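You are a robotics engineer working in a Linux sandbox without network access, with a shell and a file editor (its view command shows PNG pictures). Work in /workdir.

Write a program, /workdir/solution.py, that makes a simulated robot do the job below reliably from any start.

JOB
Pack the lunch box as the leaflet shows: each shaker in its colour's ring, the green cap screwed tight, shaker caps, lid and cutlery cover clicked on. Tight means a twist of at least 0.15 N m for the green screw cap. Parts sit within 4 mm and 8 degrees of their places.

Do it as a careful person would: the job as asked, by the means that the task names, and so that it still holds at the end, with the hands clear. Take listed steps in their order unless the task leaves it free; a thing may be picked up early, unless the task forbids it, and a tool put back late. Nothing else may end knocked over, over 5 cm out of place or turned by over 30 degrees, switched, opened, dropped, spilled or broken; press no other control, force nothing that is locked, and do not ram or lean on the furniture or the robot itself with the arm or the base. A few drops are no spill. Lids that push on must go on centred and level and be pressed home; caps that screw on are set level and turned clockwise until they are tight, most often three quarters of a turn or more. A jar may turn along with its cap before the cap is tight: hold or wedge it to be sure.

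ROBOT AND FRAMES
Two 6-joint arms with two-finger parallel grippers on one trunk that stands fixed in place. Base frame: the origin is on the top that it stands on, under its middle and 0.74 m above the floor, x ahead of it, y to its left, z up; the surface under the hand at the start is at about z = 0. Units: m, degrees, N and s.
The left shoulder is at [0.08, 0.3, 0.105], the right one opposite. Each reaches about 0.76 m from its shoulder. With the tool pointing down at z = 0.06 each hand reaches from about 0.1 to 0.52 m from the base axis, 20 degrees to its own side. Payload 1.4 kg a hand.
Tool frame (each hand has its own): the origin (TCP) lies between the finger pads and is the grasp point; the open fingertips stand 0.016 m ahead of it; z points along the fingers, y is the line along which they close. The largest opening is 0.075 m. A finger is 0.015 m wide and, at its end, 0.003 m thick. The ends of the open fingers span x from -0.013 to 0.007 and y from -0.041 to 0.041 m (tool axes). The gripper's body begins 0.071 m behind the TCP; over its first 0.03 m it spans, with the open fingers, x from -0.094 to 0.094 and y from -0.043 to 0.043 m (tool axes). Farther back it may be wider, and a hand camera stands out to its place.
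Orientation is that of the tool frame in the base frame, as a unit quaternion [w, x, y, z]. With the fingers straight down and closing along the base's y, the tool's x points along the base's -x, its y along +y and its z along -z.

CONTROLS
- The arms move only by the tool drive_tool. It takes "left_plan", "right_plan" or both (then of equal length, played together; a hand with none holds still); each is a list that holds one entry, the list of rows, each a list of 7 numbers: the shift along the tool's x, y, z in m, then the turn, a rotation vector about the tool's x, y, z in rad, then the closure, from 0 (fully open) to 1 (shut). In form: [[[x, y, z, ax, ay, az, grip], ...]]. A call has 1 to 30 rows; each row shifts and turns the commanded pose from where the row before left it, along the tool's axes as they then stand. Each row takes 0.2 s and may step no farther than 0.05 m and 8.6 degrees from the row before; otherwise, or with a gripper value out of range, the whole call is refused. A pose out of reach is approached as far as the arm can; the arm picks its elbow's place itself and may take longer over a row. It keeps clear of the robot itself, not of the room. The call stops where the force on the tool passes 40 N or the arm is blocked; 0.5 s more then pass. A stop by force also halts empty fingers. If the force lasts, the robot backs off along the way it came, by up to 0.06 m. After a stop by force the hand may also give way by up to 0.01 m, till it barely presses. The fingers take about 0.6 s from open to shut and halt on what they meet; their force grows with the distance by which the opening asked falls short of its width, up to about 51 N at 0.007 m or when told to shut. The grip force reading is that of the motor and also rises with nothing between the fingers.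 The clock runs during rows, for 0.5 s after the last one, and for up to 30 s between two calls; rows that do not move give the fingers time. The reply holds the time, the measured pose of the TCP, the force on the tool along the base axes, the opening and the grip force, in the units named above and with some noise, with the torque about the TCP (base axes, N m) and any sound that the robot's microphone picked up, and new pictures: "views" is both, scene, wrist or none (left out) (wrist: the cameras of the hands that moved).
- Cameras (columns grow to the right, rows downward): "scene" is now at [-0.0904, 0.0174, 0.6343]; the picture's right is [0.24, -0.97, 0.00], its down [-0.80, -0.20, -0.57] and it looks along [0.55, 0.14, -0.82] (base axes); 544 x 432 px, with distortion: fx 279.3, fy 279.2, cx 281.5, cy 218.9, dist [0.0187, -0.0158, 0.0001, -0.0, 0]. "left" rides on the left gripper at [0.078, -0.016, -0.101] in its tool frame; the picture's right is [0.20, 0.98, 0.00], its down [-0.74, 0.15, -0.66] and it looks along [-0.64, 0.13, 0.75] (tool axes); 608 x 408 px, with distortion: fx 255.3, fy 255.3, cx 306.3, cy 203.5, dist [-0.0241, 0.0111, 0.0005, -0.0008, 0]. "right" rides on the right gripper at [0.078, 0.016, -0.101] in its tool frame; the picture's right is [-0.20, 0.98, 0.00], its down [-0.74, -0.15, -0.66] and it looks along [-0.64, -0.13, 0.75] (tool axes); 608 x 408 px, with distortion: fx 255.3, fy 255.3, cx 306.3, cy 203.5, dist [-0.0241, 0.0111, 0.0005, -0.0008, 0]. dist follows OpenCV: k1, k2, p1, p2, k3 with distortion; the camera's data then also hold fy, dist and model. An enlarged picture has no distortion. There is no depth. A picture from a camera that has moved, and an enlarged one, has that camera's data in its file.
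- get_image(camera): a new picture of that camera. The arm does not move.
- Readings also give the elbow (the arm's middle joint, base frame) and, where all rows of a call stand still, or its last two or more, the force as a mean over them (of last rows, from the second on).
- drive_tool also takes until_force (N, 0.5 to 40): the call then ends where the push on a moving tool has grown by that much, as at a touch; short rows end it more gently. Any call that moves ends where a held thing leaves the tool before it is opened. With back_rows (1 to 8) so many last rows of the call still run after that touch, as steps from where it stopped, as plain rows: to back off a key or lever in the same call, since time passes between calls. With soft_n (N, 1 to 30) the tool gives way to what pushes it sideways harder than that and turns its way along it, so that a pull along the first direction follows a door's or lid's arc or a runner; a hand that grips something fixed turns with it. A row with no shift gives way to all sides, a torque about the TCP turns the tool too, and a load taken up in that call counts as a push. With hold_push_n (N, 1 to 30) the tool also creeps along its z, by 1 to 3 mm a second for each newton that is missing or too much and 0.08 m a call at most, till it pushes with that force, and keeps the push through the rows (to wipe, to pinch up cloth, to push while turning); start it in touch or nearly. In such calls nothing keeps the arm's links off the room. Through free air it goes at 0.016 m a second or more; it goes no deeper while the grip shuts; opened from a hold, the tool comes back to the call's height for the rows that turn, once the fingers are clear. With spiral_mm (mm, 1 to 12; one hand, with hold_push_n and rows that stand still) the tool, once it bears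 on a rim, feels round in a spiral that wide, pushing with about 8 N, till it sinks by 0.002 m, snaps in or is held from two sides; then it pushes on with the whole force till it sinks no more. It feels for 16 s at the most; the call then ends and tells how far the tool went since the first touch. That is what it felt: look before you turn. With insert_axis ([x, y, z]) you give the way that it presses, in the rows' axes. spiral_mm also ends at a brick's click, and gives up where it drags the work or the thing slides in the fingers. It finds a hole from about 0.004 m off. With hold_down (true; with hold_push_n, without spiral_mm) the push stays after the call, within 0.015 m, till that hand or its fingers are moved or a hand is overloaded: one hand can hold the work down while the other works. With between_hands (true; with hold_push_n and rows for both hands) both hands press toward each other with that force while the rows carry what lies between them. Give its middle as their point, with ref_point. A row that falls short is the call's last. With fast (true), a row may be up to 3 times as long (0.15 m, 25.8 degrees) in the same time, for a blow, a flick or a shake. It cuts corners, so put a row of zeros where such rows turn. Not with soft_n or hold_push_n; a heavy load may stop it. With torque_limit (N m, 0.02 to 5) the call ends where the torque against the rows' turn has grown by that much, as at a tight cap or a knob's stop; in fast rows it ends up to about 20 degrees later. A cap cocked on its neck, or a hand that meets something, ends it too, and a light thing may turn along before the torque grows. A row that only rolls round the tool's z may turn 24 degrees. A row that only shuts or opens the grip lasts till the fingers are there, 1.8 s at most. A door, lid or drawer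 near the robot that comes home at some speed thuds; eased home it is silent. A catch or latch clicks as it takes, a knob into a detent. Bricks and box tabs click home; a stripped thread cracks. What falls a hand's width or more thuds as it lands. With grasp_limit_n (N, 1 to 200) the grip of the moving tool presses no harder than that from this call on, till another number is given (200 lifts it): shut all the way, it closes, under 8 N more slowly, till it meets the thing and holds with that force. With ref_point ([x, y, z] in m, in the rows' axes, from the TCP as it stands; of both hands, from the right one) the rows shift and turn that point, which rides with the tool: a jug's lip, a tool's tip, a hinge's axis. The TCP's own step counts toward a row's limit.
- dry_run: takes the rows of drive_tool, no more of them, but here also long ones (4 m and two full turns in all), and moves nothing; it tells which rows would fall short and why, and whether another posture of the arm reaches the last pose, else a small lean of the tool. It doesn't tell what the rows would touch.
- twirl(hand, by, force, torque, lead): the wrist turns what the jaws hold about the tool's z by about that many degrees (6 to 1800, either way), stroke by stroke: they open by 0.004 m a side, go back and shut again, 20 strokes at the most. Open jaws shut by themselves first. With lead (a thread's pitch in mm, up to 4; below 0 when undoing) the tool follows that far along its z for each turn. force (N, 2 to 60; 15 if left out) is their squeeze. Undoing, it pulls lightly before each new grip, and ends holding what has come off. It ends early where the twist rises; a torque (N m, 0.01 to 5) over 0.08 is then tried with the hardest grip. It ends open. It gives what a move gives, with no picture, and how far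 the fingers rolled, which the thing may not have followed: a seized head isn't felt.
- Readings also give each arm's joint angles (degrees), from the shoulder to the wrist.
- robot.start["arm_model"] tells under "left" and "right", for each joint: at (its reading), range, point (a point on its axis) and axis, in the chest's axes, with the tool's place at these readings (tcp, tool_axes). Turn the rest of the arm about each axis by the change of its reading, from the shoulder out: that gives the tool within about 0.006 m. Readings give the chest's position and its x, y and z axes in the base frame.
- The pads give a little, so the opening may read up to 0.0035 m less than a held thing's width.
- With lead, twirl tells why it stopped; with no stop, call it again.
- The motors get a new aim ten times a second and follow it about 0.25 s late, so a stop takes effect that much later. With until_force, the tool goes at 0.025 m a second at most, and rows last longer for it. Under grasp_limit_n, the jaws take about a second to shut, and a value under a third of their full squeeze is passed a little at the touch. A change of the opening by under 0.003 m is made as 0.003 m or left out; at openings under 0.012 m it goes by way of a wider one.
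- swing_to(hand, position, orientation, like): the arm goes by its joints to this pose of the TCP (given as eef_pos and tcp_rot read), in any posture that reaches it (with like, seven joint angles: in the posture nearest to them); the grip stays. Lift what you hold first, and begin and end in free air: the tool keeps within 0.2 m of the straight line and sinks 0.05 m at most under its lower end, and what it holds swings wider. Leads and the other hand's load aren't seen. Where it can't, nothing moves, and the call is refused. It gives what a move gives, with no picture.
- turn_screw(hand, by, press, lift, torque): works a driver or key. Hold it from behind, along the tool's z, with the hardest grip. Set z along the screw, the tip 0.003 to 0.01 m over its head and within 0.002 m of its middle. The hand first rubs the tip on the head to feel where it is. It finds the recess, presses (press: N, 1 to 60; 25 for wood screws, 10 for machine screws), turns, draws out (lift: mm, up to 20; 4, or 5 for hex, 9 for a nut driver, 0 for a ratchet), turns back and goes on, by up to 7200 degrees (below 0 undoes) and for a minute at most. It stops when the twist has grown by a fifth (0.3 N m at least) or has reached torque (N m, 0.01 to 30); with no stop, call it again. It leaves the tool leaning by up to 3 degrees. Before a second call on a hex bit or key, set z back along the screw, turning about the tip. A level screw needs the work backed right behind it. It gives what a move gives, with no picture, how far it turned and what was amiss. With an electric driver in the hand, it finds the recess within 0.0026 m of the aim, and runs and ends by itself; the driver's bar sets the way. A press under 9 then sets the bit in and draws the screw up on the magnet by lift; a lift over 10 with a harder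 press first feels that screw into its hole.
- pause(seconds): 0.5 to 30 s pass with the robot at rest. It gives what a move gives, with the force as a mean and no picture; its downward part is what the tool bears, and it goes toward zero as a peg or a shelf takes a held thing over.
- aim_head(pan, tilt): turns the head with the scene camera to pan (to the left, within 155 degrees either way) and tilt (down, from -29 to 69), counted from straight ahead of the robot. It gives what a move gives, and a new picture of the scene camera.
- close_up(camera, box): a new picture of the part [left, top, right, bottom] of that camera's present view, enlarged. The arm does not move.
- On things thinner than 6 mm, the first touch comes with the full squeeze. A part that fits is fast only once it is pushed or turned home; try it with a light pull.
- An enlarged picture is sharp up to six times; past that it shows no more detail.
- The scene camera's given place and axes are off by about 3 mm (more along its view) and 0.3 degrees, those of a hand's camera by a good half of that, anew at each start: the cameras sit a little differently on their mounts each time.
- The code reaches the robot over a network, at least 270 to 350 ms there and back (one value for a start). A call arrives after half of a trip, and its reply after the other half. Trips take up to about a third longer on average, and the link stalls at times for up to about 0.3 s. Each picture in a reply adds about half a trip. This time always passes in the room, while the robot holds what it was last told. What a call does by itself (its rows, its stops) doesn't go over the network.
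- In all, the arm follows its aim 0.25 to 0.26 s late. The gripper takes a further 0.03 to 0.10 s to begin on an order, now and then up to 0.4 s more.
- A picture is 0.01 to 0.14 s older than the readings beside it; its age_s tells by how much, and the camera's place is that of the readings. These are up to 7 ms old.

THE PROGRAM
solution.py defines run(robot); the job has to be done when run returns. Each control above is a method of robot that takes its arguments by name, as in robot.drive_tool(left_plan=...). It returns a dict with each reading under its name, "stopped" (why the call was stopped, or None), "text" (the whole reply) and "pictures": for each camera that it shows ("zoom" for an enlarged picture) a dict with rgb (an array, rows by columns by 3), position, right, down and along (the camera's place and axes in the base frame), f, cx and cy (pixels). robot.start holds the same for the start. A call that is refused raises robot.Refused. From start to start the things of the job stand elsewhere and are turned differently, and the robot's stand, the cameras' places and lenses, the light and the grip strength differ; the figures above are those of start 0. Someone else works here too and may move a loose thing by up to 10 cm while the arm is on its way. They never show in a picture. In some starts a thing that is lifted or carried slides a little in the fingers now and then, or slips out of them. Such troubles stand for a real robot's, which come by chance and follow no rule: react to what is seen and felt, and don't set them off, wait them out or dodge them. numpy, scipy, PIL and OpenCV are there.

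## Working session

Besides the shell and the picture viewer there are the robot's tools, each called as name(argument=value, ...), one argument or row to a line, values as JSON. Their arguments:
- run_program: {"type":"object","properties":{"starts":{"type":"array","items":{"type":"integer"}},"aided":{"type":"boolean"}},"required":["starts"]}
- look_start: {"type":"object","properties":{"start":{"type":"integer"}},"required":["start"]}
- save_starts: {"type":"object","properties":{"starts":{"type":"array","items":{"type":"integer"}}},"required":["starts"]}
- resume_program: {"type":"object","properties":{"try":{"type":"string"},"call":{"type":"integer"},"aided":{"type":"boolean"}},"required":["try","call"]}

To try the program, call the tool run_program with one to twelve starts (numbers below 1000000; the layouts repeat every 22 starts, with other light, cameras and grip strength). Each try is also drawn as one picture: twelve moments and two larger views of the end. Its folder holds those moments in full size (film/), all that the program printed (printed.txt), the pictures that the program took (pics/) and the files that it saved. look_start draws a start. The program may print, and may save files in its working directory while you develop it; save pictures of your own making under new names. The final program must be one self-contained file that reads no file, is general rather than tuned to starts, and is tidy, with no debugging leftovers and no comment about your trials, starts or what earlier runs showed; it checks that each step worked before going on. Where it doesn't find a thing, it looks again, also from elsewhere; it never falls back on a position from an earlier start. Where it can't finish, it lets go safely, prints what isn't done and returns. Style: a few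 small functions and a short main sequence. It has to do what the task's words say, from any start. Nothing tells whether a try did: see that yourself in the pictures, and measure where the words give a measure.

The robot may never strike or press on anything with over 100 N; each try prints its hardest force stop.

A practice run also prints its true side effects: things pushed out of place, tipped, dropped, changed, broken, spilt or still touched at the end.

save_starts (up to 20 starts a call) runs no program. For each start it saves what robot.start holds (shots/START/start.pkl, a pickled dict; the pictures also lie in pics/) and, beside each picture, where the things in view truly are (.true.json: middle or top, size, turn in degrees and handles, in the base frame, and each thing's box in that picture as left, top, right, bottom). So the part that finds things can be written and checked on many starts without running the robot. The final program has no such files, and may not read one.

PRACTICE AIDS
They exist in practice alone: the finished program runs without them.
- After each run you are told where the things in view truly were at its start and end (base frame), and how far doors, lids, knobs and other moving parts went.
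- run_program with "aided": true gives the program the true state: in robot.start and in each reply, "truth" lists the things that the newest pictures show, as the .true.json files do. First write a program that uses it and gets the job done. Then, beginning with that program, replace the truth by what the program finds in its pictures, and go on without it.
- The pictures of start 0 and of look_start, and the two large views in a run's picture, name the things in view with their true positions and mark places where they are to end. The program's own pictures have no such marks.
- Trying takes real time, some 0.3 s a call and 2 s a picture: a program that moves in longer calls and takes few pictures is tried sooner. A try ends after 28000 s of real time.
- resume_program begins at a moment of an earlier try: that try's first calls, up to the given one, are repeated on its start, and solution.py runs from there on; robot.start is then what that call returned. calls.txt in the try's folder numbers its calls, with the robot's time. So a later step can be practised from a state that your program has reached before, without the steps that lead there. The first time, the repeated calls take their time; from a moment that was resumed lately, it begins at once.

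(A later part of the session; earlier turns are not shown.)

```bash
cd /workdir; cp tmp/solution_053.py solution.py; for s in 3 4 21 12 1 9 15 20; do echo "== $s"; grep -E "INJECT|fallen|Trouble|checkpoint (lid|cover)|Not done|packed|Error|cap$" runs/055_start$s/log.txt | sed -e 's/Trouble: /T:/; s/array//g; s/  */ /g' | grep -v "on purpose" | cut -c1-80 | tr '\n' ';' | cut -c1-900; echo; done
```

```text
== 3
INJECT lid 0.37 [204. 618. 75. 0. -0. -24.]; fallen lid 0.94 934 [-35.5 31.5 16.6 -13.9 -2.1 -2.1];T:the lid is not where it was; fallen lid 0.97 915 [ -6. 86.9 -28.1 -0.6 0.3 5.5];== checkpoint lid call 212 t 539.5 cpu 45;INJECT cover 0.56 [218. 611. 144. -15. 31. 29.]; fallen cover 0.74 376 [-15.3 54.1 52.4 -3.9 5.1 -4.1]; fallen cover 0.94 348 [26.9 83.9 8.6 0.9 0.2 -7.9];T:the fingers missed the cover;T:the fingers missed the cover;T:the fingers missed the cover;T:the fingers missed the cover;T:the fingers missed the cover;T:the fingers missed the cover;T:the fingers missed the cover;KeyboardInterrupt: cap;

== 4
INJECT lid 0.39 [321. 48. 85. -0. 8. 105.]; fallen lid 0.98 1074 [38.2 13.9 25.2 3.1 9.8 3.1];== checkpoint lid call 172 t 437.5 cpu 31;INJECT cover 0.93 [ 327. -132. 96. -0. -0. 91.]; fallen cover 0.98 392 [ 2.9 8.4 72.8 -1.1 -0. -0.2];== checkpoint cover call 312 t 770.4 cpu 45;The lunch box is packed.;

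== 21
INJECT lid 0.42 [305. 507. 74. -0. 0. 42.]; fallen lid 0.95 1103 [ 0.6 15.8 18. -15.6 1.6 -13.8];== checkpoint lid call 282 t 722.1 cpu 33;INJECT cover 0.71 [338. 399. 162. -2. 17. 73.]; fallen cover 0.95 362 [ 5.2 -8.7 76.8 14.7 5.7 -14.6];== checkpoint cover call 405 t 1020.1 cpu 49;The lunch box is packed.;

== 12
INJECT lid 0.37 [246. 551. 77. 0. -0. 13.]; fallen lid 0.95 937 [-11.9 45.6 20.7 -16.6 -2.2 14.5];== checkpoint lid call 188 t 470.9 cpu 30;INJECT cover 0.86 [257. 425. 97. 0. 0. -39.]; fallen cover 0.97 397 [ 4.1 29.2 69.2 -12.2 2. -3.7];== checkpoint cover call 299 t 735.8 cpu 41;The lunch box is packed.;

== 1
INJECT lid 0.49 [283. 386. 72. -0. -0. -35.]; fallen lid 0.86 1079 [-17.6 26.5 26.4 -14.2 -6.7 14.9];== checkpoint lid call 202 t 516.0 cpu 31;INJECT cover 0.55 [289. 335. 98. -0. -0. -62.]; fallen cover 0.97 409 [-22.8 38.5 63.5 -12.8 8.3 11.6];== checkpoint cover call 346 t 851.4 cpu 45;The lunch box is packed.;

== 9
INJECT lid 0.73 [317. 334. 70. -0. -1. -54.]; fallen lid 0.94 1021 [-10.9 17.1 33.3 -12.8 -7.8 17.9];== checkpoint lid call 204 t 524.8 cpu 31;INJECT cover 0.73 [369. 322. 123. -0. -0. -81.]; fallen cover 0.77 155 [ 9.2 2. 38.1 -26.3 11.3 4.8]; fallen cover 0.88 208 [ -74.5 136. 43.9 -16.3 -63.2 -157.9];T:the left hand cannot get there with the cover;T:the fingers missed the cover;T:the cover is not where it was; fallen cover 0.93 298 [ 9.3 -4.3 -3.3 -2.8 0. -16.5];T:the fingers missed the cover;T:the fingers missed the cover;T:the fingers missed the cover;T:the fingers missed the cover;T:the fingers missed the cover;KeyboardInterrupt: cap;

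== 15
INJECT lid 0.97 [301. 315. 64. -0. -1. -83.]; fallen lid 0.96 1008 [-3.3 -1.3 36.3 -0.5 -0.3 0.9];== checkpoint lid call 204 t 505.2 cpu 31;INJECT cover 0.65 [299. 354. 95. -1. -0. -74.]; fallen cover 0.96 377 [-43. 6.4 71.4 -9. -7.3 11.1];== checkpoint cover call 344 t 815.5 cpu 45;The lunch box is packed.;

== 20
INJECT lid 0.55 [211. 640. 64. 0. 0. 12.]; fallen lid 0.97 934 [-19.7 34.4 26.4 -14.6 -4.3 -1.8];T:there is no room to put the lid down;T:the lid is not where it was; fallen lid 0.96 937 [ 0.4 7.1 -3.6 14.2 5. 0.7];T:there is no room to put the lid down;T:the lid is not where it was; fallen lid 0.96 936 [-0.8 2.4 -4. 14.1 5.3 1.8];T:there is no room to put the lid down;T:the lid is not where it was; fallen lid 0.96 936 [-3.9 -1.9 -7.8 13.8 5.8 1.7];T:there is no room to put the lid down;T:the lid is not where it was; fallen lid 0.97 938 [ 2.7 -3.6 -2. -14.7 -5.2 1.6];T:there is no room to put the lid down;Not done: lid, cover;
```

```bash
cd /workdir; ls; ls src; cmp solution.py tmp/solution_053.py && echo same; diff -r src tmp/src_053 | head -200
```

```text
dev
pics
runs
shots
solution.py
src
start0
tmp
a_geometry.py
b_solids.py
c_parts.py
d_fit.py
e_kin.py
f_search.py
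g_arm.py
h_scene.py
i_route.py
j_calibrate.py
k_plan.py
l_moves.py
m_job.py
same
diff -r src/l_moves.py tmp/src_053/l_moves.py
21,22c21,24
< def leaning(scene, part, view, guesses):
<     """The best fit of a part that leans on something or lies on it, near one of some poses."""
---
> def propped(scene, part, view, fit):
>     """A part that has fallen may lean on something or lie on it. So unless a fit is good, such poses are tried."""
>     if fit.score > 0.85 or not part.adrift or part.kind is TOMATO:
>         return fit
25,27c27,28
<     heights = [part.footing[2, 3]] if part.kind.small else [0, 20, 42] + [64] * (part.kind is COVER)
<     for guess, tilt, height in product(guesses, tilts, heights):
<         at = shift(*guess[:3, 3]) @ tilt @ shift(*-guess[:3, 3]) @ guess
---
>     for tilt, height in product(tilts, (0, 20, 42) if not part.kind.small else (part.footing[2, 3],)):
>         at = shift(*part.pose[:3, 3]) @ tilt @ shift(*-part.pose[:3, 3]) @ part.pose
29c30
<         fits.append(Fit([view], part.kind.solids, at, (span, span, 10, 6, 6, 6), span, scene.bodies(part), most=250))
---
>         fits.append(Fit([view], part.kind.solids, at, (span, span, 10, 6, 6, 6), span, scene.bodies(part), most=300))
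31,39c32,33
<             for each in sorted(fits, key=lambda each: -each.score * min(each.count, 100))[:6]]
<     return max(fits, key=lambda each: each.score * (carried(each.pose, part.kind.hem)[:, 2].min() > -9))
< 
< 
< def propped(scene, part, view, fit):
<     """A part that has fallen need not lie level. So unless a fit is good, leaning poses are tried."""
<     if fit.score > 0.85 or not part.adrift or part.kind is TOMATO:
<         return fit
<     other = leaning(scene, part, view, [part.pose])
---
>             for each in sorted(fits, key=lambda each: -each.score * min(each.count, 100))[:5]]
>     other = max(fits, key=lambda each: each.score * (carried(each.pose, part.kind.hem)[:, 2].min() > -7))
41c35
<     return other if other.score > max(fit.score + 0.1, 0.78) else fit
---
>     return other if other.score > max(fit.score + 0.1, 0.7) else fit
72d65
<         root.adrift = scene['box'].root is not root  # The box is never lifted.
218,240d210
< def fallen_at(scene, part, view):
<     """Where a picture shows a flat part near the place where it was lost, be it on top of something; or None."""
<     likely = [at for _, at, _ in search([view], part.kind, 20, part.pose[:2, 3], 150)]
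<     seeds = [at for k, at in enumerate(likely) if all(apart(at, other) > 30 for other in likely[:k])]
<     for seed in [part.pose, *seeds[:3]]:
<         around = [seed @ turn(z=way) @ shift(x=35) @ turn(z=-way) for way in range(0, 360, 60)]
<         fit = leaning(scene, part, view, [seed, *around])
<         note('  fallen', part.name, round(fit.score, 2), fit.count, twist(inv(part.pose) @ fit.pose).round(1))
<         if fit.score > 0.84 and fit.count > 150:
<             return fit.pose
< 
< 
< def look_after(scene, part):
<     """Looks from the head where a flat part may have fallen, with the arms in one posture and then in another."""
<     area = carried(part.pose, block(2 * part.kind.radius + 130, 2 * part.kind.radius + 130, 0, 60))
<     for posture in (PARKED, TUCKED):
<         for arm in scene.arms:
<             stow(scene, arm, posture)
<         view, = head_view(scene, heading(part.pose[:, 3] - HEAD), lambda whole: [whole.crop(area)])
<         if (at := fallen_at(scene, part, view)) is not None:
<             return part.put(at)
< 
< 
247,249d216
<     for part in missing():
<         if part.adrift and part.kind in (LID, COVER):
<             look_after(scene, part)
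389,406d355
< def handy_spot(scene, part):
<     """A free pose on the table that suits the hold on a part."""
<     def awkward(spot):
<         return stretch(part.carrier, spot[:3, 3], 290, 390) + 0.1 * apart(spot, part.pose)
< 
<     spots = sorted(free_spots(scene, part), key=awkward)
<     if not spots:
<         raise Trouble(f'there is no room to put the {part.name} down')
<     return min(spots[:40], key=lambda spot: stance(scene, part, spot, part.hold)[0])
< 
< 
< def clear_off(scene, part):
<     """Takes a part that has fallen onto the box back to the table."""
<     for _, hold in rated(scene, part, part.steady, holds(scene, part))[:1]:
<         fetch(scene, part, hold)
<         set_down(scene, part, handy_spot(scene, part))
< 
< 
411c360,363
<     tool, _ = poise(scene, part, handy_spot(scene, part), hold)
---
>     spots = sorted(free_spots(scene, part), key=lambda spot: stretch(arm, spot[:3, 3], 290, 390) + 0.1 * apart(spot, part.pose))
>     if not spots:
>         raise Trouble(f'there is no room to take the {part.name} anew')
>     tool, _ = poise(scene, part, min(spots[:40], key=lambda spot: stance(scene, part, spot, hold)[0]), hold)
diff -r src/m_job.py tmp/src_053/m_job.py
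78,79d77
<             if part.pose[2, 3] > 8 and apart(part.pose, base.pose) < 130:
<                 clear_off(scene, part)
```

```bash
cd /workdir; cat src/m_job.py; sed -n 1,120p src/l_moves.py
```

```text
# ---------------------------------------------------------------- the job

# What goes where, in the leaflet's order: the part, its base, its pose on the base, and how it is made fast.
Step = namedtuple('Step', 'part base offset finish')
STEPS = [
    Step('long divider', 'box', shift(z=FLOOR), seat),
    Step('short divider', 'box', pose((0, 0, FLOOR), (0, 0, 90)), seat),
    Step('frittata 1', 'box', shift(-81.5, -ROW, FLOOR), rest),
    Step('frittata 2', 'box', shift(-30.5, -ROW, FLOOR), rest),
    Step('ice pack', 'box', shift(-55.75, ROW, FLOOR), rest),
    *(Step(f'tomato {k + 1}', 'box', shift(x, -ROW, FLOOR), rest) for k, x in enumerate(SEATS_X)),
    Step('pepper shaker', 'box', shift(PEPPER_X, ROW, FLOOR), seat),
    Step('salt shaker', 'box', shift(SALT_X, ROW, FLOOR), seat),
    Step('pot', 'box', shift(POT_X, ROW, FLOOR), seat),
    Step('black cap', 'pepper shaker', shift(z=36), click),
    Step('white cap', 'salt shaker', shift(z=36), click),
    Step('green cap', 'pot', shift(z=34), screw),
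    Step('lid', 'box', shift(z=34), click),
    Step('spoon', 'lid', shift(0, 13.3, 25), rest),
    Step('fork', 'lid', shift(0, -13.3, 25), rest),
    Step('cover', 'lid', shift(z=32.5), click),
]


def get_ready(scene):
    """Finds the things, and measures the arms' errors on them."""
    survey(scene, scene.parts.values(), [PARKED])
    scene.stake_out()
    scene['box'].period = 180
    for arm in scene.arms:
        calibrate(scene, arm)
    with suppress(Trouble):
        seek(scene, scene.loose())


def inspect(scene, base):
    """Looks from the head whether what lies loose in a base is still in its place, and closer where it seems not to be."""
    for arm in scene.arms:
        stow(scene, arm, PARKED)
    view, = head_view(scene, heading(base.pose[:, 3] - HEAD), lambda whole: [whole.crop(base.hem)])
    before, base.doubt = base.pose, 5
    moved = locate(scene, base, view) > 15
    doubtful = [step for step in STEPS if step.base == base.name and step.finish is rest and measure(scene, step, [view])[1]]
    base.put(base.pose if moved else before)
    base.doubt = 7 if moved else 2
    for step in doubtful:
        verify(scene, step)


def bring(scene, step):
    """Gets a part into a hand that can take it to its place, by way of the table if it needs another hold."""
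    part, base = scene[step.part], scene[step.base]
    for _ in range(5):
        part.lay(False)
        if part.kind.thin and lean(part.pose) > 45:
            fetch_flat(scene, part, base.pose @ step.offset)
            if part.carrier:
                return
            continue
        hold, spot = plan(scene, part, base.pose @ step.offset)
        if hold is None or part.kind in (LID, COVER) and part.failures and stretch(hold.arm, part.pose[:, 3], 0, 480):
            draw_near(scene, part)
            continue
        if part.kind in (LID, COVER) and spot is None:  # In the hand it will hide most of its base.
            locate(scene, base, look_at(scene, hold.arm, base, poise(scene, part, base.pose @ step.offset, hold)[1]))
        fetch(scene, part, hold)
        if spot is None:
            return
        set_down(scene, part, spot)
    raise Trouble(f'the {part.name} needs too many holds')


def pack(scene, step):
    """Takes one part to its place."""
    part, base = scene[step.part], scene[step.base]
    if part.carrier not in scene.arms:
        if part.kind in (LID, COVER):
            if part.pose[2, 3] > 8 and apart(part.pose, base.pose) < 130:
                clear_off(scene, part)
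            inspect(scene, base)
        elif base.kind is BOX:
            make_room(scene, np.array([each.offset[:3, 3] for each in STEPS if each.base == 'box' and each.part not in scene.done]))
        bring(scene, step)
    if part.kind is not THINGS[part.name]:
        stand_up(scene, part, base.pose @ step.offset)
    insert(scene, part, step)
    let_go(scene, part, base)
    part.put(part.like(base.pose @ step.offset), base)
    scene.done.add(part.name)
    if part.kind is LID:
        part.put(base.pose @ step.offset)
        base.put(base.pose, part)
    elif step.finish in (rest, seat):
        part.lookout = inv(base.pose) @ part.hold.arm.tool(part.hold.arm.goal)
        verify(scene, step)


def work(scene):
    """Does the steps in their order, each again after trouble, till all are done or one has failed too often."""
    troubles = []
    while (step := next((step for step in STEPS if step.part not in scene.done), None)) and troubles.count(step.part) < 10:
        note('---', step.part, '#', scene.robot.n)
        for arm in scene.arms:
            arm.aim = None
        try:
            free_hands(scene, THINGS[step.part].thin and troubles.count(step.part) % 4 < 3 and scene[step.part])
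            seek(scene, [scene[step.base].root, scene[step.part]])
            pack(scene, step)
            scene.robot.mark(scene, step)
        except Exception as trouble:
            note(*[] if isinstance(trouble, Trouble) else [__import__('traceback').format_exc()])
            print('Trouble:', trouble)
            troubles.append(step.part)


def finish(scene):
    """Empties the hands, takes them clear, and tells what is left."""
    for _ in range(3):
        try:
            free_hands(scene)
            for arm in scene.arms:
                stow(scene, arm)
            break
        except Exception as trouble:
            print('Trouble:', trouble)
    left = [step.part for step in STEPS if step.part not in scene.done]
    print('Not done: ' + ', '.join(left) if left else 'The lunch box is packed.')


def run(robot):
    scene = Scene(robot)
    try:
        get_ready(scene)
        work(scene)
    except Exception as trouble:
        print('Trouble:', trouble)
    finish(scene)
# ---------------------------------------------------------------- keeping track of things

def refit(scene, part, view, loose, span, pivot=None, guess=None):
    """Fits a part to a picture; the box together with its dividers."""
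    riders = [other for other in scene.parts.values() if other.carrier is part and other.kind.thin]
    solids = part.kind.solids + [Solid('white', carried(rider.offset, rider.kind.solids[0].points)) for rider in riders]
    guess = part.pose if guess is None else guess
    return Fit([view], solids, guess, loose, span, scene.bodies(part, *riders), pivot, 1500 if part.kind.radius > 70 else 500)


def lengthwise(scene, part, view, fit):
    """A long part fits fairly well by its sides alone. So unless a fit is good, other places along the part are tried."""
    if fit.score > 0.87 or not part.kind.long:
        return fit
    guesses = (level(fit.pose, part.pose[2, 3]) @ shift(x=along) for along in (0, -11, 11, -22, 22, -33, 33))
    other = max((refit(scene, part, view, freedom(part, 4), 7, guess=guess) for guess in guesses), key=lambda each: each.score)
    note('  lengthwise', part.name, round(fit.score, 2), round(other.score, 2), twist(inv(fit.pose) @ other.pose).round(1))
    return other if other.score > fit.score + 0.08 else fit


def leaning(scene, part, view, guesses):
    """The best fit of a part that leans on something or lies on it, near one of some poses."""
    span, fits = 4 + part.kind.radius / 7, []
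    tilts = [turn()] + [turn(z=way) @ turn(y=tilt) @ turn(z=-way) for tilt in (10, 22, 36) for way in range(0, 360, 45)]
    heights = [part.footing[2, 3]] if part.kind.small else [0, 20, 42] + [64] * (part.kind is COVER)
    for guess, tilt, height in product(guesses, tilts, heights):
        at = shift(*guess[:3, 3]) @ tilt @ shift(*-guess[:3, 3]) @ guess
        at = shift(z=height - carried(at, part.kind.hem)[:, 2].min()) @ at
        fits.append(Fit([view], part.kind.solids, at, (span, span, 10, 6, 6, 6), span, scene.bodies(part), most=250))
    fits = [refit(scene, part, view, (6, 6, 6, 4, 4, 4), span / 2.5, guess=each.pose)
            for each in sorted(fits, key=lambda each: -each.score * min(each.count, 100))[:6]]
    return max(fits, key=lambda each: each.score * (carried(each.pose, part.kind.hem)[:, 2].min() > -9))


def propped(scene, part, view, fit):
    """A part that has fallen need not lie level. So unless a fit is good, leaning poses are tried."""
    if fit.score > 0.85 or not part.adrift or part.kind is TOMATO:
        return fit
    other = leaning(scene, part, view, [part.pose])
    note('  propped', part.name, round(fit.score, 2), round(other.score, 2), other.count, twist(inv(part.pose) @ other.pose).round(1))
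    return other if other.score > max(fit.score + 0.1, 0.78) else fit


def freedom(part, sideways):
    """How far a part that lies by itself may be from where it is thought to be."""
    if part.fallen:
        return 4, sideways, sideways, 8, 2, 0
    height = 10 if part.adrift else 2.5 if part.kind.soft else 1.2
    tilt = 0 if part.kind is TOMATO else 4 if part.adrift or part.kind is FRITTATA else 0.3 if part.kind.period else 0
    return sideways, sideways, height, tilt, tilt, 3 if part.kind.period else 0


def locate(scene, part, view):
    """Finds a part in a picture, where it was or else round about, and first what it rides on. Gives how far it was off."""
    expected, root, last = part.pose, part.root, part.root.pose
    fit = refit(scene, root, view, freedom(root, 2 * root.doubt), max(2 + 2 * root.doubt, 10 if root.kind in (BOX, LID) else 6))
    if fit.score < 0.7:  # In an unusual posture the arm misjudges its height.
        wide = refit(scene, root, view, np.maximum(freedom(root, 7), (0, 0, 6, 0, 0, 0)), 12)
        note('  wide', root.name, round(fit.score, 2), round(wide.score, 2), twist(inv(root.pose) @ wide.pose).round(1))
        fit = wide if wide.score > fit.score + 0.12 else fit
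    fit = lengthwise(scene, root, view, fit)
    if fit.score < (0.85 if root.adrift else 0.65) and (at := pick_out(scene, root, [view], 0, root.pose[:2, 3], 140)) is not None:
        note('  search', root.name, round(fit.score, 2), fit.count, twist(inv(root.pose) @ at).round(1))
        root.put(at)
        fit = max(fit, refit(scene, root, view, freedom(root, 3), 4), key=lambda each: each.score)
    fit = propped(scene, root, view, fit)
    if fit.score < (0.48 if apart(fit.pose, last) < 8 else 0.62) or fit.count < 25:
        note('  lost', root.name, round(fit.score, 2), fit.count)
        root.put(last)
        root.ghosts.append(last)
        root.lose()
        root.adrift = scene['box'].root is not root  # The box is never lifted.
        raise Trouble(f'the {root.name} is not where it was')
    root.put(fit.pose)
    root.doubt = 1.5
    note('  locate', root.name, round(fit.score, 2), fit.count, twist(inv(expected) @ part.pose).round(1))
    if part is not root:
        part.put(refit(scene, part, view, (0.5, 0.5, 0.3, 0, 0, 0), 2).pose, part.carrier)
    return norm((part.pose - expected)[:3, 3])


def tell_apart(scene, arm, part):
    """Makes sure from near by that a part isn't its twin of the other colour: from afar, white in shade passes for black."""
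    for black, white in ((scene['pepper shaker'], scene['salt shaker']), (scene['black cap'], scene['white cap'])):
        if part in (black, white) and black.carrier is white.carrier is None:
            view = arm.look(part.hem)
            pixels = np.mgrid[4:view.size[0]:8, 4:view.size[1]:8].reshape(2, -1).T
            columns, rows = pixels[cast([part.body, *view.screens], view.eye, view.rays(pixels))[1] == part.kind.solids[0].colour].T
            if len(rows) > 20:
                part.shade = np.median(view.tint[rows, columns, 0])
            note('  shade', part.name, round(part.shade, 2), len(rows))
            if black.shade > white.shade:
                for name in ('offset', 'found', 'adrift', 'doubt', 'shade'):
                    vars(black)[name], vars(white)[name] = vars(white)[name], vars(black)[name]
                raise Trouble(f'the {black.name} and the {white.name} were mixed up')


def keep_up(scene, view):
    """Follows the loose things in a picture that someone has moved."""
    for part in scene.loose():
        if part.known and not part.kind.thin and in_sight(view, part, 300):
            fit = refit(scene, part, view, freedom(part, 2 * part.doubt), 2 + 2 * part.doubt)
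            gone = fit.score < 0.35 and fit.count > 25
            if gone and (at := pick_out(scene, part, [view], SURE, part.pose[:2, 3], 120)) is not None:
                note('  moved', part.name, round(fit.score, 2), twist(inv(part.pose) @ at).round(1))
                part.put(at)
                part.doubt = 3


def check_hold(scene, part):
    """Finds how a part lies in the fingers. Gives whether the picture bears that out."""
    arm, kind = part.carrier, part.kind
    view = arm.look(part.hem if kind.radius < 70 else None)
    tilts = (1, 2, 1) if kind.height > 20 or kind.period else (0, 0, 0)
    loose = (2.5, 0.8, 0, 0, 0, 0) if kind is TOMATO else (2.5, 0.8, 2.5, *tilts)
    fit = refit(scene, part, view, loose, 5, arm.pose)
    if fit.score < 0.7:
        wide = refit(scene, part, view, np.multiply(loose, (3, 1, 3, 1, 4, 1)), 12, arm.pose)
        fit = wide if wide.score > max(fit.score + 0.2, 0.65) else fit
    if not kind.period and not kind.soft and norm(fit.pose[:3, 3] - view.eye) < norm(part.pose[:3, 3] - view.eye) - 1:
```

```bash
cd /workdir; sed -n 120,560p src/l_moves.py
```

```text
    if not kind.period and not kind.soft and norm(fit.pose[:3, 3] - view.eye) < norm(part.pose[:3, 3] - view.eye) - 1:
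        fit = refit(scene, part, view, (2.5, 0.8, 0.3, *tilts), 5, arm.pose @ turn(y=-38))  # Nothing slides toward the camera.
    scene.robot.keep(view, part, fit)
    note('  in hand', part.name, round(fit.score, 2), fit.count, twist(inv(arm.pose) @ fit.pose @ inv(part.offset)).round(1))
    if fit.score > 0.45:
        part.put(fit.pose, arm)
    return fit.score > 0.45 or kind is TOMATO


def slid(part):
    """How far along a held part the fingers are from where its hold has them."""
    return inv(part.offset)[0, 3] - part.hold.grasp[0, 3]


def sight_along(scene, part):
    """Finds a held divider by its top edge and near end. Gives whether its line is as it was, as it isn't after a slide."""
    arm, before, fits = part.carrier, part.pose, []
    corner = np.array([-part.kind.half, 0, part.kind.height])
    view = arm.look(carried(before, corner + [(x, 0, z) for x in (-12, 45) for z in (0, -36)]))
    for along in (0, 14, -14, 28, 42):
        if not fits or fits[-1].score < 0.8:
            part.put(before @ shift(x=along), arm)
            for loose, span in (((0, 1, 0, 0.3, 0, 0.5), 4), ((6, 0, 0, 0, 0, 0), 12), ((1, 0.5, 0, 0.3, 0, 0.5), 3)):
                fit = refit(scene, part, view, loose, span, before @ shift(*part.hold.grasp[:3, 3]))
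                part.put(fit.pose, arm)
            fits.append(fit)
    fit = max(fits, key=lambda each: each.score)
    part.put(fit.pose if fit.score > 0.5 else before, arm)
    along, aside, _ = carried(inv(before) @ fit.pose, corner) - corner
    scene.robot.keep(view, part, fit, before)
    note('  along', part.name, round(fit.score, 2), fit.count, round(along, 2), round(aside, 2), twist(inv(before) @ fit.pose).round(1), [round(each.score, 2) for each in fits])
    return fit.score > 0.6 and abs(aside) < 0.5 and abs(slid(part)) < 12


def blur(scene, arm, part, tool):
    """How loosely a picture taken with the tool at this pose would pin a part down."""
    view, held = copy(arm.frame), held_by(scene, arm)
    view.pose = tool @ arm.mount
    view.screens = hand_bodies(tool, arm.opening) + ([(held.kind.solids, tool @ held.offset)] if held else [])
    outline = Outline(view, part.kind.solids[:1], part.pose, most=150)
    if outline.coloured.sum() < 15:
        return np.inf
    slope = outline.misses(part.pose)[1][outline.coloured]
    doubt = np.diag(inv(slope.T @ slope * min(20 / len(slope), 0.5) + np.diag([0.1, 0.1, 1, 5, 5, 1])))
    return np.sqrt(doubt[0] + doubt[1] + doubt[5] * np.radians(part.kind.radius) ** 2 * bool(part.kind.period))


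def look_at(scene, arm, part, above, onward=SINK):
    """A picture of a part from a pose over it, or from the best pose near by if that one shows it badly."""
    best, middle = (blur(scene, arm, part, above) if ease(scene, arm, above, arm.gape) > 0 else np.inf, above), level(above)
    note('  blur', part.name, round(best[0], 2))
    if best[0] > (1 if part.kind.thin else 1.7):
        attitudes = [inv(middle) @ above] + [turn(x=180)] * (not held_by(scene, arm))
        tools = [middle @ turn(z=spin) @ shift(*aside) @ attitude for attitude in attitudes for spin in (0, 40, -40, 80, -80)
                 for aside in product((0, -50, 60, 150), (0, 70, -70, 150, -150), (15, 70))]
        gaps = room(scene, tools, *outfit(scene, arm), held_by(scene, arm))
        options = [(blur(scene, arm, part, tool) + norm(twist(inv(above) @ tool)) / 500, tool)
                   for tool, gap in zip(tools, gaps) if gap > 10 and ease(scene, arm, tool, arm.gape) > 3]
        best = min([best, *options], key=lambda option: option[0])
        note('  side view', round(best[0], 2), twist(inv(middle) @ best[1] @ inv(above) @ middle).round())
    travel(scene, arm, best[1], onward=onward)
    view = arm.look()
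    keep_up(scene, view)
    return view


def shown(scene, view, places):
    """Which of some places a picture shows."""
    view = copy(view)
    view.screens = [*view.screens, *scene.bodies(), (STAND, np.eye(4))]
    return view.inside(view.pixels(places)) & ~view.hidden(places)


def beneath(camera, places):
    """Which of some places a camera looks steeply down on. Seen from aside, a white thing in shade looks like the table."""
    return norm(places[:, :2] - camera[:2, 3], axis=1) < 0.55 * camera[2, 3]


def comb(scene, parts, views):
    """Looks the table over from the hands till some parts are found, first where no picture shows it yet."""
    places = np.array([(x, y, 15) for x in range(-110, 700, 25) for y in range(-900, 1000, 25)])
    places = places[(scene.beyond(places) < 120) & within_reach(places) & vacant(scene.bodies(), places)]
    worth = np.where(np.any([shown(scene, view, places) for view in views], 0), 1.0, 40.0)
    options = [(arm, tool, seen & beneath(tool @ arm.mount, places))
               for arm in scene.arms for _, tool, seen in perches(scene, arm, places)]
    for _ in range(min(len(options), 24)):
        arm, tool, seen = options.pop(np.argmax([seen @ worth for _, _, seen in options]))
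        with suppress(Trouble):
            arm.closure = 0.0
            travel(scene, arm, tool)
        views.append(arm.look())
        worth *= np.where(seen, np.where(shown(scene, views[-1], places), 0.2, 0.6), 1)
        find(scene, parts, views[-1:], 0.1, views[-1].eye[:2], 250)
        note('  comb', arm.hand, tool[:3, 3].round(), (worth > 9).sum(), [part.known for part in parts if not part.known or len(parts) < 3])
        if all(part.known for part in parts):
            return


def fallen_at(scene, part, view):
    """Where a picture shows a flat part near the place where it was lost, be it on top of something; or None."""
    likely = [at for _, at, _ in search([view], part.kind, 20, part.pose[:2, 3], 150)]
    seeds = [at for k, at in enumerate(likely) if all(apart(at, other) > 30 for other in likely[:k])]
    for seed in [part.pose, *seeds[:3]]:
        around = [seed @ turn(z=way) @ shift(x=35) @ turn(z=-way) for way in range(0, 360, 60)]
        fit = leaning(scene, part, view, [seed, *around])
        note('  fallen', part.name, round(fit.score, 2), fit.count, twist(inv(part.pose) @ fit.pose).round(1))
        if fit.score > 0.84 and fit.count > 150:
            return fit.pose


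def look_after(scene, part):
    """Looks from the head where a flat part may have fallen, with the arms in one posture and then in another."""
    area = carried(part.pose, block(2 * part.kind.radius + 130, 2 * part.kind.radius + 130, 0, 60))
    for posture in (PARKED, TUCKED):
        for arm in scene.arms:
            stow(scene, arm, posture)
        view, = head_view(scene, heading(part.pose[:, 3] - HEAD), lambda whole: [whole.crop(area)])
        if (at := fallen_at(scene, part, view)) is not None:
            return part.put(at)


def seek(scene, parts):
    """Finds those of some parts that are missing: from the head, with the arms in two postures, then from the hands.
    A find that isn't clear counts only when there is no better one."""
    def missing():
        return [part for part in parts if not part.known]

    for part in missing():
        if part.adrift and part.kind in (LID, COVER):
            look_after(scene, part)
    views = survey(scene, missing(), [PARKED, TUCKED]) if missing() else []
    if missing():
        comb(scene, missing(), views)
    find(scene, parts, views, -0.1, *scene.zone)
    if missing():
        raise Trouble('not found: ' + ', '.join(part.name for part in missing()))


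# ---------------------------------------------------------------- picking up and putting down

def poise(scene, part, at, hold):
    """The tool's pose for a hold on a part at a pose, and the pose clear above that."""
    cost, tool = stance(scene, part, at, hold)
    if cost > 130:
        raise Trouble(f'the {hold.arm.hand} hand cannot get there with the {part.name}')
    return tool, shift(z=headroom(scene, part, at)) @ tool


def widest(scene, part, hold, tool):
    """The opening that leaves the fingers most play between a part and what is round it."""
    def play(opening):
        gap = room(scene, [tool, shift(z=12) @ tool], *hand_points(hold.arm.hand, opening), part).min()
        guard = min(crowding(hold.arm.solve(shift(z=up) @ tool), opening) for up in (0, 20, 40))
        return min(gap + 2.5, guard - 2, (opening - hold.width) / 2) + 0.03 * opening

    in_tray = part.kind in CUTLERY and part.pose[2, 3] > 50
    return hold.width + 3 if in_tray else max(np.minimum(hold.gape + np.arange(0, 13, 2), WIDEST), key=play)


def approach(scene, part, hold):
    """Brings the open hand over a part, following it if it has been moved. Gives the tool's pose for the grip."""
    arm, off = hold.arm, np.inf
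    for _ in range(6):
        tool, above = poise(scene, part, part.steady, hold)
        if off > 15:
            arm.closure = 1 - min(hold.gape + 25, WIDEST) / WIDEST
            off = locate(scene, part, look_at(scene, arm, part, above))
            tell_apart(scene, arm, part)
            continue
        arm.closure = 1 - widest(scene, part, hold, tool) / WIDEST
        travel(scene, arm, above, 1.5)
        if part.kind.thin or blur(scene, arm, part, arm.pose) > 3:
            return tool
        before = part.steady
        off = locate(scene, part, arm.look(part.hem if part.kind.radius < 70 else None))
        if off < 3:
            return part.steady @ inv(before) @ tool
    raise Trouble(f'the {part.name} does not keep its place')


def has(hold):
    """Whether the fingers feel something that fits a hold."""
    return hold.arm.clench > 0.7 and hold.arm.opening > max(hold.width - 4.5, 1.2)


def attach(scene, part, hold, tool):
    """Counts a part as held, by fingers that were to close at the pose `tool`."""
    miss = inv(hold.arm.pose) @ tool
    part.carrier, part.offset, part.hold, part.adrift = hold.arm, shift(miss[0, 3], 0, miss[2, 3]) @ inv(hold.grasp), hold, False
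    if part.kind.thin:
        sight_along(scene, part)


def clasp(part, hold):
    """Shuts the fingers on a part. On a soft one they are sent no farther than its width, as a step begun in touch would
    bruise it. They pass that width by more or less, so they open and try again till they feel enough."""
    if not part.kind.soft:
        return hold.arm.grip(0, part.kind.force)
    for count in range(13):
        hold.arm.grip(hold.width - 0.7 * max(count - 8, 0), part.kind.force)
        note('  clasp', count, round(hold.arm.opening, 1), hold.arm.clench)
        if hold.arm.clench > max((part.kind is FRITTATA) * (3 - 0.2 * count), 1.5):
            return
        hold.arm.grip(hold.gape + (3, 1, 0)[count % 3], part.kind.force)


def reach_down(part, arm, tool):
    """Lowers the open fingers round a part; anew if the joints jerk past the pose and the fingertips could catch what
    lies under the part. Gives whether they got there."""
    for up in (0, 1, 2):
        if up:
            arm.slide(shift(z=16) @ tool)
        short = arm.settle(shift(z=up) @ tool, part.kind.soft) + up
        arm.relax()
        if part.kind not in (TOMATO, *CUTLERY) or arm.pose[2, 3] > tool[2, 3] - 2.6:
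            break
        note('  too deep', round(arm.pose[2, 3] - tool[2, 3], 1))
    return short < 4.5


def take(scene, part, hold):
    """Takes hold of a part where it lies."""
    arm = hold.arm
    part.failures.append((arm.hand, hold.tilt))
    tool = approach(scene, part, hold)
    if down := reach_down(part, arm, tool):
        clasp(part, hold)
    note('  grasp', part.name, twist(inv(tool) @ arm.pose).round(1), 'opening', round(arm.opening, 1), hold.width, arm.clench)
    if not down or not has(hold) or arm.opening > hold.width + (4 if part.kind is FRITTATA else 2.5) + abs(hold.sway) / 2:
        arm.relax()
        arm.grip(max(hold.gape + 4, arm.opening))
        arm.slide(shift(z=headroom(scene, part, part.pose)) @ tool)
        raise Trouble(f'the fingers missed the {part.name}')
    part.failures.pop()
    part.origin = part.pose if part.fallen else level(part.pose)
    attach(scene, part, hold, tool)


def fetch(scene, part, hold):
    """Picks a part up and lifts it clear."""
    take(scene, part, hold)
    hold.arm.slide(shift(z=headroom(scene, part, part.pose)) @ hold.arm.tool(hold.arm.goal))
    if not has(hold):
        raise Trouble(f'the {part.name} has slipped out')


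def let_go(scene, part, carrier=None):
    """Opens the fingers a little and draws them up."""
    arm = part.carrier
    arm.relax()
    part.put(part.pose, carrier)
    arm.grip(part.hold.gape, part.kind.force)
    arm.slide(shift(z=headroom(scene, part, part.pose)) @ arm.tool(arm.goal))


def set_down(scene, part, spot):
    """Puts a held part down."""
    arm = part.carrier
    tool, above = poise(scene, part, spot, part.hold)
    travel(scene, arm, above, 0.8 if part.kind.thin else np.inf)
    if not part.hold.sway and not part.kind.thin:
        check_hold(scene, part)
    tool = tool @ inv(part.hold.grasp) @ inv(part.offset)
    arm.settle(tool, part.kind.soft)
    let_go(scene, part)
    part.put(spot if part.fallen else level(part.pose, spot[2, 3]))
    part.doubt = 3


def handy_spot(scene, part):
    """A free pose on the table that suits the hold on a part."""
    def awkward(spot):
        return stretch(part.carrier, spot[:3, 3], 290, 390) + 0.1 * apart(spot, part.pose)

    spots = sorted(free_spots(scene, part), key=awkward)
    if not spots:
        raise Trouble(f'there is no room to put the {part.name} down')
    return min(spots[:40], key=lambda spot: stance(scene, part, spot, part.hold)[0])


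def clear_off(scene, part):
    """Takes a part that has fallen onto the box back to the table."""
    for _, hold in rated(scene, part, part.steady, holds(scene, part))[:1]:
        fetch(scene, part, hold)
        set_down(scene, part, handy_spot(scene, part))


def regrip(scene, part):
    """Stands a divider that has slid in the fingers on the table, which sets it level, and takes it anew, at a height
    that the fingertips feel from the table."""
    arm, hold = part.carrier, part.hold
    tool, _ = poise(scene, part, handy_spot(scene, part), hold)
    note('  regrip', twist(tool @ inv(hold.grasp)).round())
    arm.slide(shift(z=35) @ arm.tool(arm.goal))
    down = tool @ inv(hold.grasp) @ shift(x=slid(part)) @ hold.grasp
    travel(scene, arm, shift(z=85) @ down)
    arm.settle(shift(z=-8) @ down)
    arm.press(8)
    arm.relax()
    tool = level(part.pose, 0) @ hold.grasp
    arm.grip(13)
    tool = shift(z=arm.settle(shift(z=-30) @ tool) - 30 + part.kind.pads[0] - 0.5) @ tool
    note('  table', (tool @ inv(hold.grasp))[2, 3].round(1))
    arm.relax()
    arm.slide(shift(z=6) @ tool, 4)
    arm.settle(tool)
    arm.grip(0, part.kind.force)
    if not has(hold):
        raise Trouble(f'the {part.name} has fallen over')
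    attach(scene, part, hold, tool)
    arm.slide(shift(z=headroom(scene, part, part.pose)) @ tool)


def free_hands(scene, but=None):
    """After trouble: puts back what a hand still holds, and gives up as lost what it doesn't hold any more."""
    for arm in scene.arms:
        if part := held_by(scene, arm):
            arm.relax()
            if not has(part.hold):
                part.lose(0)
                arm.grip(WIDEST)
            elif part is not but:
                set_down(scene, part, part.origin)


def berth(scene, part, at):
    """How far the sole of a part at a pose keeps from all other things."""
    sole = carried(at, part.kind.hem * (1, 1, 0) + (0, 0, 3))
    return min(solid.distance(carried(inv(other), sole)).min()
               for solids, other in [*scene.bodies(part), (STAND, np.eye(4))] for solid in solids)


def draw_near(scene, part):
    """Draws a part that no hand can take toward the nearer arm, with the shut fingertips pressing on the edge of its top."""
    arm = min(scene.arms, key=lambda each: norm(part.pose[:3, 3] - foot(each.hand)))
    top, options = np.maximum(part.kind.solids[0].points.max(0) - (14, 12, 0), 0), []
    spots = carried(part.pose, [top * (i, j, 1) for i, j in product((-1, 0, 1), repeat=2) if i or j])
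    for spot in sorted(spots, key=lambda each: norm(each - foot(arm.hand)))[:4]:
        outward = heading(spot - foot(arm.hand))
        for tilt, roll, veer, far in product((25, 35, 45, 52, 58), (0, 90, -90), (0, 20, -20, 40, -40), (110, 75, 45)):
            tool = pose(spot, (0, 0, outward)) @ turn(y=-tilt) @ DOWN @ pose((0, 0, -16), (0, 0, roll))
            pull = turn(z=outward + veer) @ shift(x=-far) @ turn(z=-outward - veer)
            tools = [shift(z=35) @ tool, shift(z=-4) @ tool, shift(*pull[:3, 3] / 2) @ tool, pull @ tool]
            if min(ease(scene, arm, each, 0) for each in tools) > 2:
                clear = berth(scene, part, pull @ part.pose)
                gap = min(room(scene, tools, *hand_points(arm.hand, 0), part).min(), clear - 2)
                tried = sum(norm(twist(inv(old) @ tools[0])) < 20 for old in part.pulls)
                lever = abs(np.cross(pull[:3, 3], spot - part.pose[:3, 3])[2]) / far
                cost = tilt / 10 + (abs(veer) + lever) / 20 - far / 15 + 2 * max(8 - gap, 0) + max(40 - clear, 0) / 6 + 3 * tried
                options += [(cost, tools[0], pull)] * bool(gap > 1)
    if not options or part.kind.thin or part.kind.height > part.kind.radius:
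        part.ghosts += [part.pose] if part.doubt > 5 else []
        part.lose()
        raise Trouble(f'no hand can get at the {part.name}')
    _, above, pull = min(options, key=lambda option: option[0])
    before = level(part.pose)
    note('draw', _, arm.solve(above).round(), above[:3, 3].round(), pull[:2, 3].round())
    if locate(scene, part, look_at(scene, arm, part, above)) < 15:
        above = level(part.pose) @ inv(before) @ above
        arm.grip(0, 50)
        travel(scene, arm, above, 3)
        arm.slide(shift(z=-35) @ above, 4)
        arm.press(6)
        arm.slide(pull @ arm.tool(arm.goal), 6)
        arm.relax()
        arm.slide(shift(z=40) @ arm.tool(arm.goal))
        part.put(pull @ part.pose)
        part.failures.clear()
        part.pulls.append(above)
        locate(scene, part, look_at(scene, arm, part, arm.tool(arm.goal)))


def shove_plan(scene, cost):
    """A hold on the box and a pose to slide it to by that hold, where it costs clearly less than now; or None."""
    box = scene['box']
    inside = [part for part in scene.parts.values() if part.root is box]
    start, takes = level(box.pose, 0), rated(scene, box, level(box.pose, 0), holds(scene, box))
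    moves = np.array(list(product(range(-108, 109, 12), range(-108, 109, 12), range(-100, 101, 10))))
    moves = moves[norm(moves[:, :2], axis=1) < 115]
    costs = cost(np.array([start @ pose((x, y, 0), (0, 0, angle)) for x, y, angle in moves])) + 0.1 * norm(moves, axis=1)
    rim = np.concatenate([np.c_[BOX.solids[0].rim(80)[0], np.full(80, z)] for z in (5, 16)])
    least = min(room(scene, [start], rim, np.zeros(len(rim)), *inside)[0], 8) - 1
    for x, y, angle in moves[np.argsort(costs)[:(costs < 0.7 * cost(start[None])[0]).sum()]]:
        way = np.array([start @ pose((share * x, share * y, 0), (0, 0, share * angle)) for share in np.linspace(1, 0, 9)])
        if all(room(scene, part, rim, np.zeros(len(rim)), *inside).min() > gap for part, gap in ((way[:1], 12), (way, least))):
            for _, hold in takes[:8]:
                tools = way @ hold.grasp
                if min(ease(scene, hold.arm, tool, hold.gape) for tool in [shift(z=35) @ tools[0], *tools]) > 2 and \
                        room(scene, tools, *hand_points(hold.arm.hand, hold.gape), *inside).min() > 5:
                    return hold, way[0]


def make_room(scene, places):
    """Slides the box by its wall, if places in it lie too near an arm's foot or too far from both."""
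    box = scene['box']

    def awkward(poses):
        points = places @ poses[:, :3, :3].transpose(0, 2, 1) + poses[:, None, :3, 3]
        return np.min([stretch(arm, points, 190, 400) for arm in scene.arms], 0).max(1)

    if awkward(box.pose[None])[0] > 28 and (found := shove_plan(scene, awkward)):
        (hold, end), start = found, box.pose
        note('room', twist(inv(start) @ end).round(), awkward(np.array([start, end])).round(), hold.arm.hand, hold.tilt)
        take(scene, box, hold)
        try:
            if apart(box.pose, start) < 10:
                way = twist(inv(level(box.pose)) @ level(end, box.pose[2, 3] + 0.5))
                hold.arm.follow([hold.arm.solve(level(box.pose) @ pose(share * way[:3], share * way[3:]) @ inv(box.offset))
                                 for share in np.linspace(0, 1, 40)[1:]])
        finally:
            let_go(scene, box)
        box.put(level(box.pose, 0))
        box.doubt = 3


# ---------------------------------------------------------------- a divider that has fallen flat

def fetch_flat(scene, part, target):
    """Picks it up by its edges, rather with the hand that is farther from its target, and finds its notched side."""
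    part.lay(True)
    near = min(scene.arms, key=lambda arm: norm(target[:3, 3] - foot(arm.hand)))
    takes = rated(scene, part, part.steady, ((cost + 10 * (hold.arm is near), hold) for cost, hold in holds(scene, part)))
    if not takes:
        return draw_near(scene, part)
    note('flat', takes[0][1].arm.hand, takes[0][1].tilt, round(takes[0][0], 1), twist(part.pose).round())
    fetch(scene, part, takes[0][1])
    view = part.carrier.look(carried(part.pose, block(40, 36, 0, 3)))
    fits = [refit(scene, part, view, (3, 1, 1, 1, 1, 1), 5, guess=part.pose @ pose((along, 0, 0), (0, 0, spin)))
            for spin in (0, 180) for along in (0, -6, 6)]
    note('  notch', [round(float(fit.score), 2) for fit in fits])
    part.put(max(fits, key=lambda fit: fit.score).pose, part.carrier)


def meeting(scene, part, options):
    """Where a held part can best pass to the other hand: one of some holds for that hand, and the part's pose."""
    giver, held, found = part.carrier, inv(part.offset), []
    for rank, hold in enumerate(options):
        points, margins = hand_points(hold.arm.hand, hold.gape)
        gap = clearance(carried(shift(z=500) @ hold.grasp, points)[None], margins, hand_bodies(shift(z=500) @ held, giver.opening))[0]
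        up, across = -(held + hold.grasp)[:3, 2], (held - hold.grasp)[:3, 2] * SIDE[hold.arm.hand]
        axes = Rotation.align_vectors([(0, 0, 1), (0, 1, 0)], [up, across])[0].as_rotvec(degrees=True)
```

```bash
cd /workdir; grep -n "def free_spots" -A22 src/k_plan.py; cat dev/inject.py | head -80; tail -40 runs/055_start3/log.txt | cut -c1-170
```

```text
78:def free_spots(scene, part):
79-    """The poses on the table where a part would lie well clear of all others."""
80-    spots = np.array([pose((x, y, 0), (0, 0, angle)) for x in range(100, 520, 20) for y in range(-460, 720, 20)
81-                      for angle in np.arange(0, part.kind.period or 1, 30)])
82-    outline = part.kind.hem[:len(part.kind.hem) // 2]
83-    spots = spots[[scene.beyond(carried(spot, outline)).max() < 20 for spot in spots]]
84-    points = np.concatenate([outline * (share, share, 0) + (0, 0, 17) for share in (1, 0.65, 0.25)])
85-    gaps = [room(scene, batch, points, np.full(len(points), 16), part) for batch in np.array_split(spots, len(spots) // 100)]
86-    return spots[np.concatenate(gaps) > 0]
87-
88-
89-def stretch(arm, points, least, most):
90-    """How far some points lie nearer to an arm or farther from it than is handy."""
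91-    distance = norm(points[..., :2] - foot(arm.hand)[:2], axis=-1)
92-    return np.maximum(least - distance, 0) + np.maximum(distance - most, 0)
93-
94-
95-def turn_round(scene, part):
96-    """A hold from above on a fallen part, and a spot to lay it on with its top toward that arm, which can then stand it up."""
97-    spots = free_spots(scene, part)
98-    for _, hold in rated(scene, part, part.pose, holds(scene, part, (60, -70, 75, 90, -90, 105, -110, 125, -125)))[:3]:
99-        awkward = stretch(hold.arm, spots[:, :3, 3], 370, 430) + 0.1 * norm(spots[:, :2, 3] - part.pose[:2, 3], axis=1)
100-        for spot, veer in product(spots[np.argsort(awkward)[:40:4]], (0, 40, -40, 80, -80)):
"""Practice only: opens the fingers once on the way for some parts, to try the recovery code."""
import sys; sys.path.insert(0,'/workdir/dev')
from harness import *
KEEP=('lid','cover'); DROP=KEEP; CAP=480; PLACES=np.array([s.offset[:3,3] for s in STEPS if s.base=='box'])
@main
def run(R):
    R.cap=CAP
    scene=R.scene=Scene(R); G['STEPS'][:]=[s for s in STEPS if s.part in KEEP]
    rng=np.random.default_rng(int(abs(R.start['left_eef_pos'][0])*1e4)+int(R.start['right_eef_pos'][2]*1e4)*7); left=set(DROP); _aim=G['aim_at']
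    def aim(scene,part,step):
        if part.name in left:
            left.discard(part.name); arm=part.carrier; stow(scene,other_arm(scene,arm))
            tool,above=poise(scene,part,scene[step.base].pose@step.offset,part.hold); j=arm.solve(above)
            way=[arm.goal,*route(scene,arm,j),j]; P=np.concatenate([np.linspace(a,b,int(abs(b-a).max()/3)+2)[1:] for a,b in zip(way,way[1:])])
            share=0.35+0.65*rng.random(); n=int(share*len(P))
            if n: arm.follow(list(P[:n]))
            arm.closure=max(1-(part.hold.width+20)/75,0); arm.follow(list(P[n:n+3]))
            log('INJECT',part.name,round(share,2),twist(part.pose).round())
            R.aim_head(pan=heading(part.pose[:,3]-HEAD),tilt=58); nm=TRUE.get(part.name,part.name)
            log('  LIES',[(np.round(1000*np.array(t['centre'])),t['yaw'],t['tilt'],t['foot_top_z']) for t in R.fresh.get(nm,[])]); arm.aim=None
            raise Trouble('opened on purpose')
        return _aim(scene,part,step)
    G['aim_at']=aim
    get_ready(scene); save(scene,'calibrated')
    with suppress(Trouble): make_room(scene,PLACES)
    work(scene); finish(scene)
  locate lid 0.88 963 [-1.8 -1.  -0.1 -0.2  0.1  0.2]
  blur cover 1.42
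  locate cover 0.89 279 [-2.   0.9  0.3 -0.6  0.   0.1]
  locate cover 0.9 278 [-0.8 -0.2 -0.2 -0.3 -0.5 -0. ]
    settle 0 1.2 [ 0.  -0.1 -0.1]
  grasp cover [ 0.  -0.1 -0.4  0.1  0.2  0.1] opening 0.0 12 41.3
Traceback (most recent call last):
  File "/workdir/dev/harness.py", line 66, in run
    try: fn(R)
         ~~^^^
  File "solution.py", line 26, in run
    work(scene); finish(scene)
    ~~~~^^^^^^^
  File "/workdir/src/m_job.py", line 108, in work
    pack(scene, step)
    ~~~~^^^^^^^^^^^^^
  File "/workdir/src/m_job.py", line 83, in pack
    bring(scene, step)
    ~~~~~^^^^^^^^^^^^^
  File "/workdir/src/m_job.py", line 66, in bring
    fetch(scene, part, hold)
    ~~~~~^^^^^^^^^^^^^^^^^^^
  File "/workdir/src/l_moves.py", line 360, in fetch
    take(scene, part, hold)
    ~~~~^^^^^^^^^^^^^^^^^^^
  File "/workdir/src/l_moves.py", line 349, in take
    arm.relax()
    ~~~~~~~~~^^
  File "/workdir/src/g_arm.py", line 184, in relax
    self.follow([self.goal])
    ~~~~~~~~~~~^^^^^^^^^^^^^
  File "/workdir/src/g_arm.py", line 131, in follow
    self.command(aims)
    ~~~~~~~~~~~~^^^^^^
  File "/workdir/src/g_arm.py", line 104, in command
    reply = self.robot.drive_tool(**{self.hand + '_plan': [rows[first:first + 30]]}, grasp_limit_n=self.squeeze)
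  File "/workdir/dev/harness.py", line 26, in f
    if s.n>s.cap: raise KeyboardInterrupt('cap')
                  ^^^^^^^^^^^^^^^^^^^^^^^^^^^^^^
KeyboardInterrupt: cap
```

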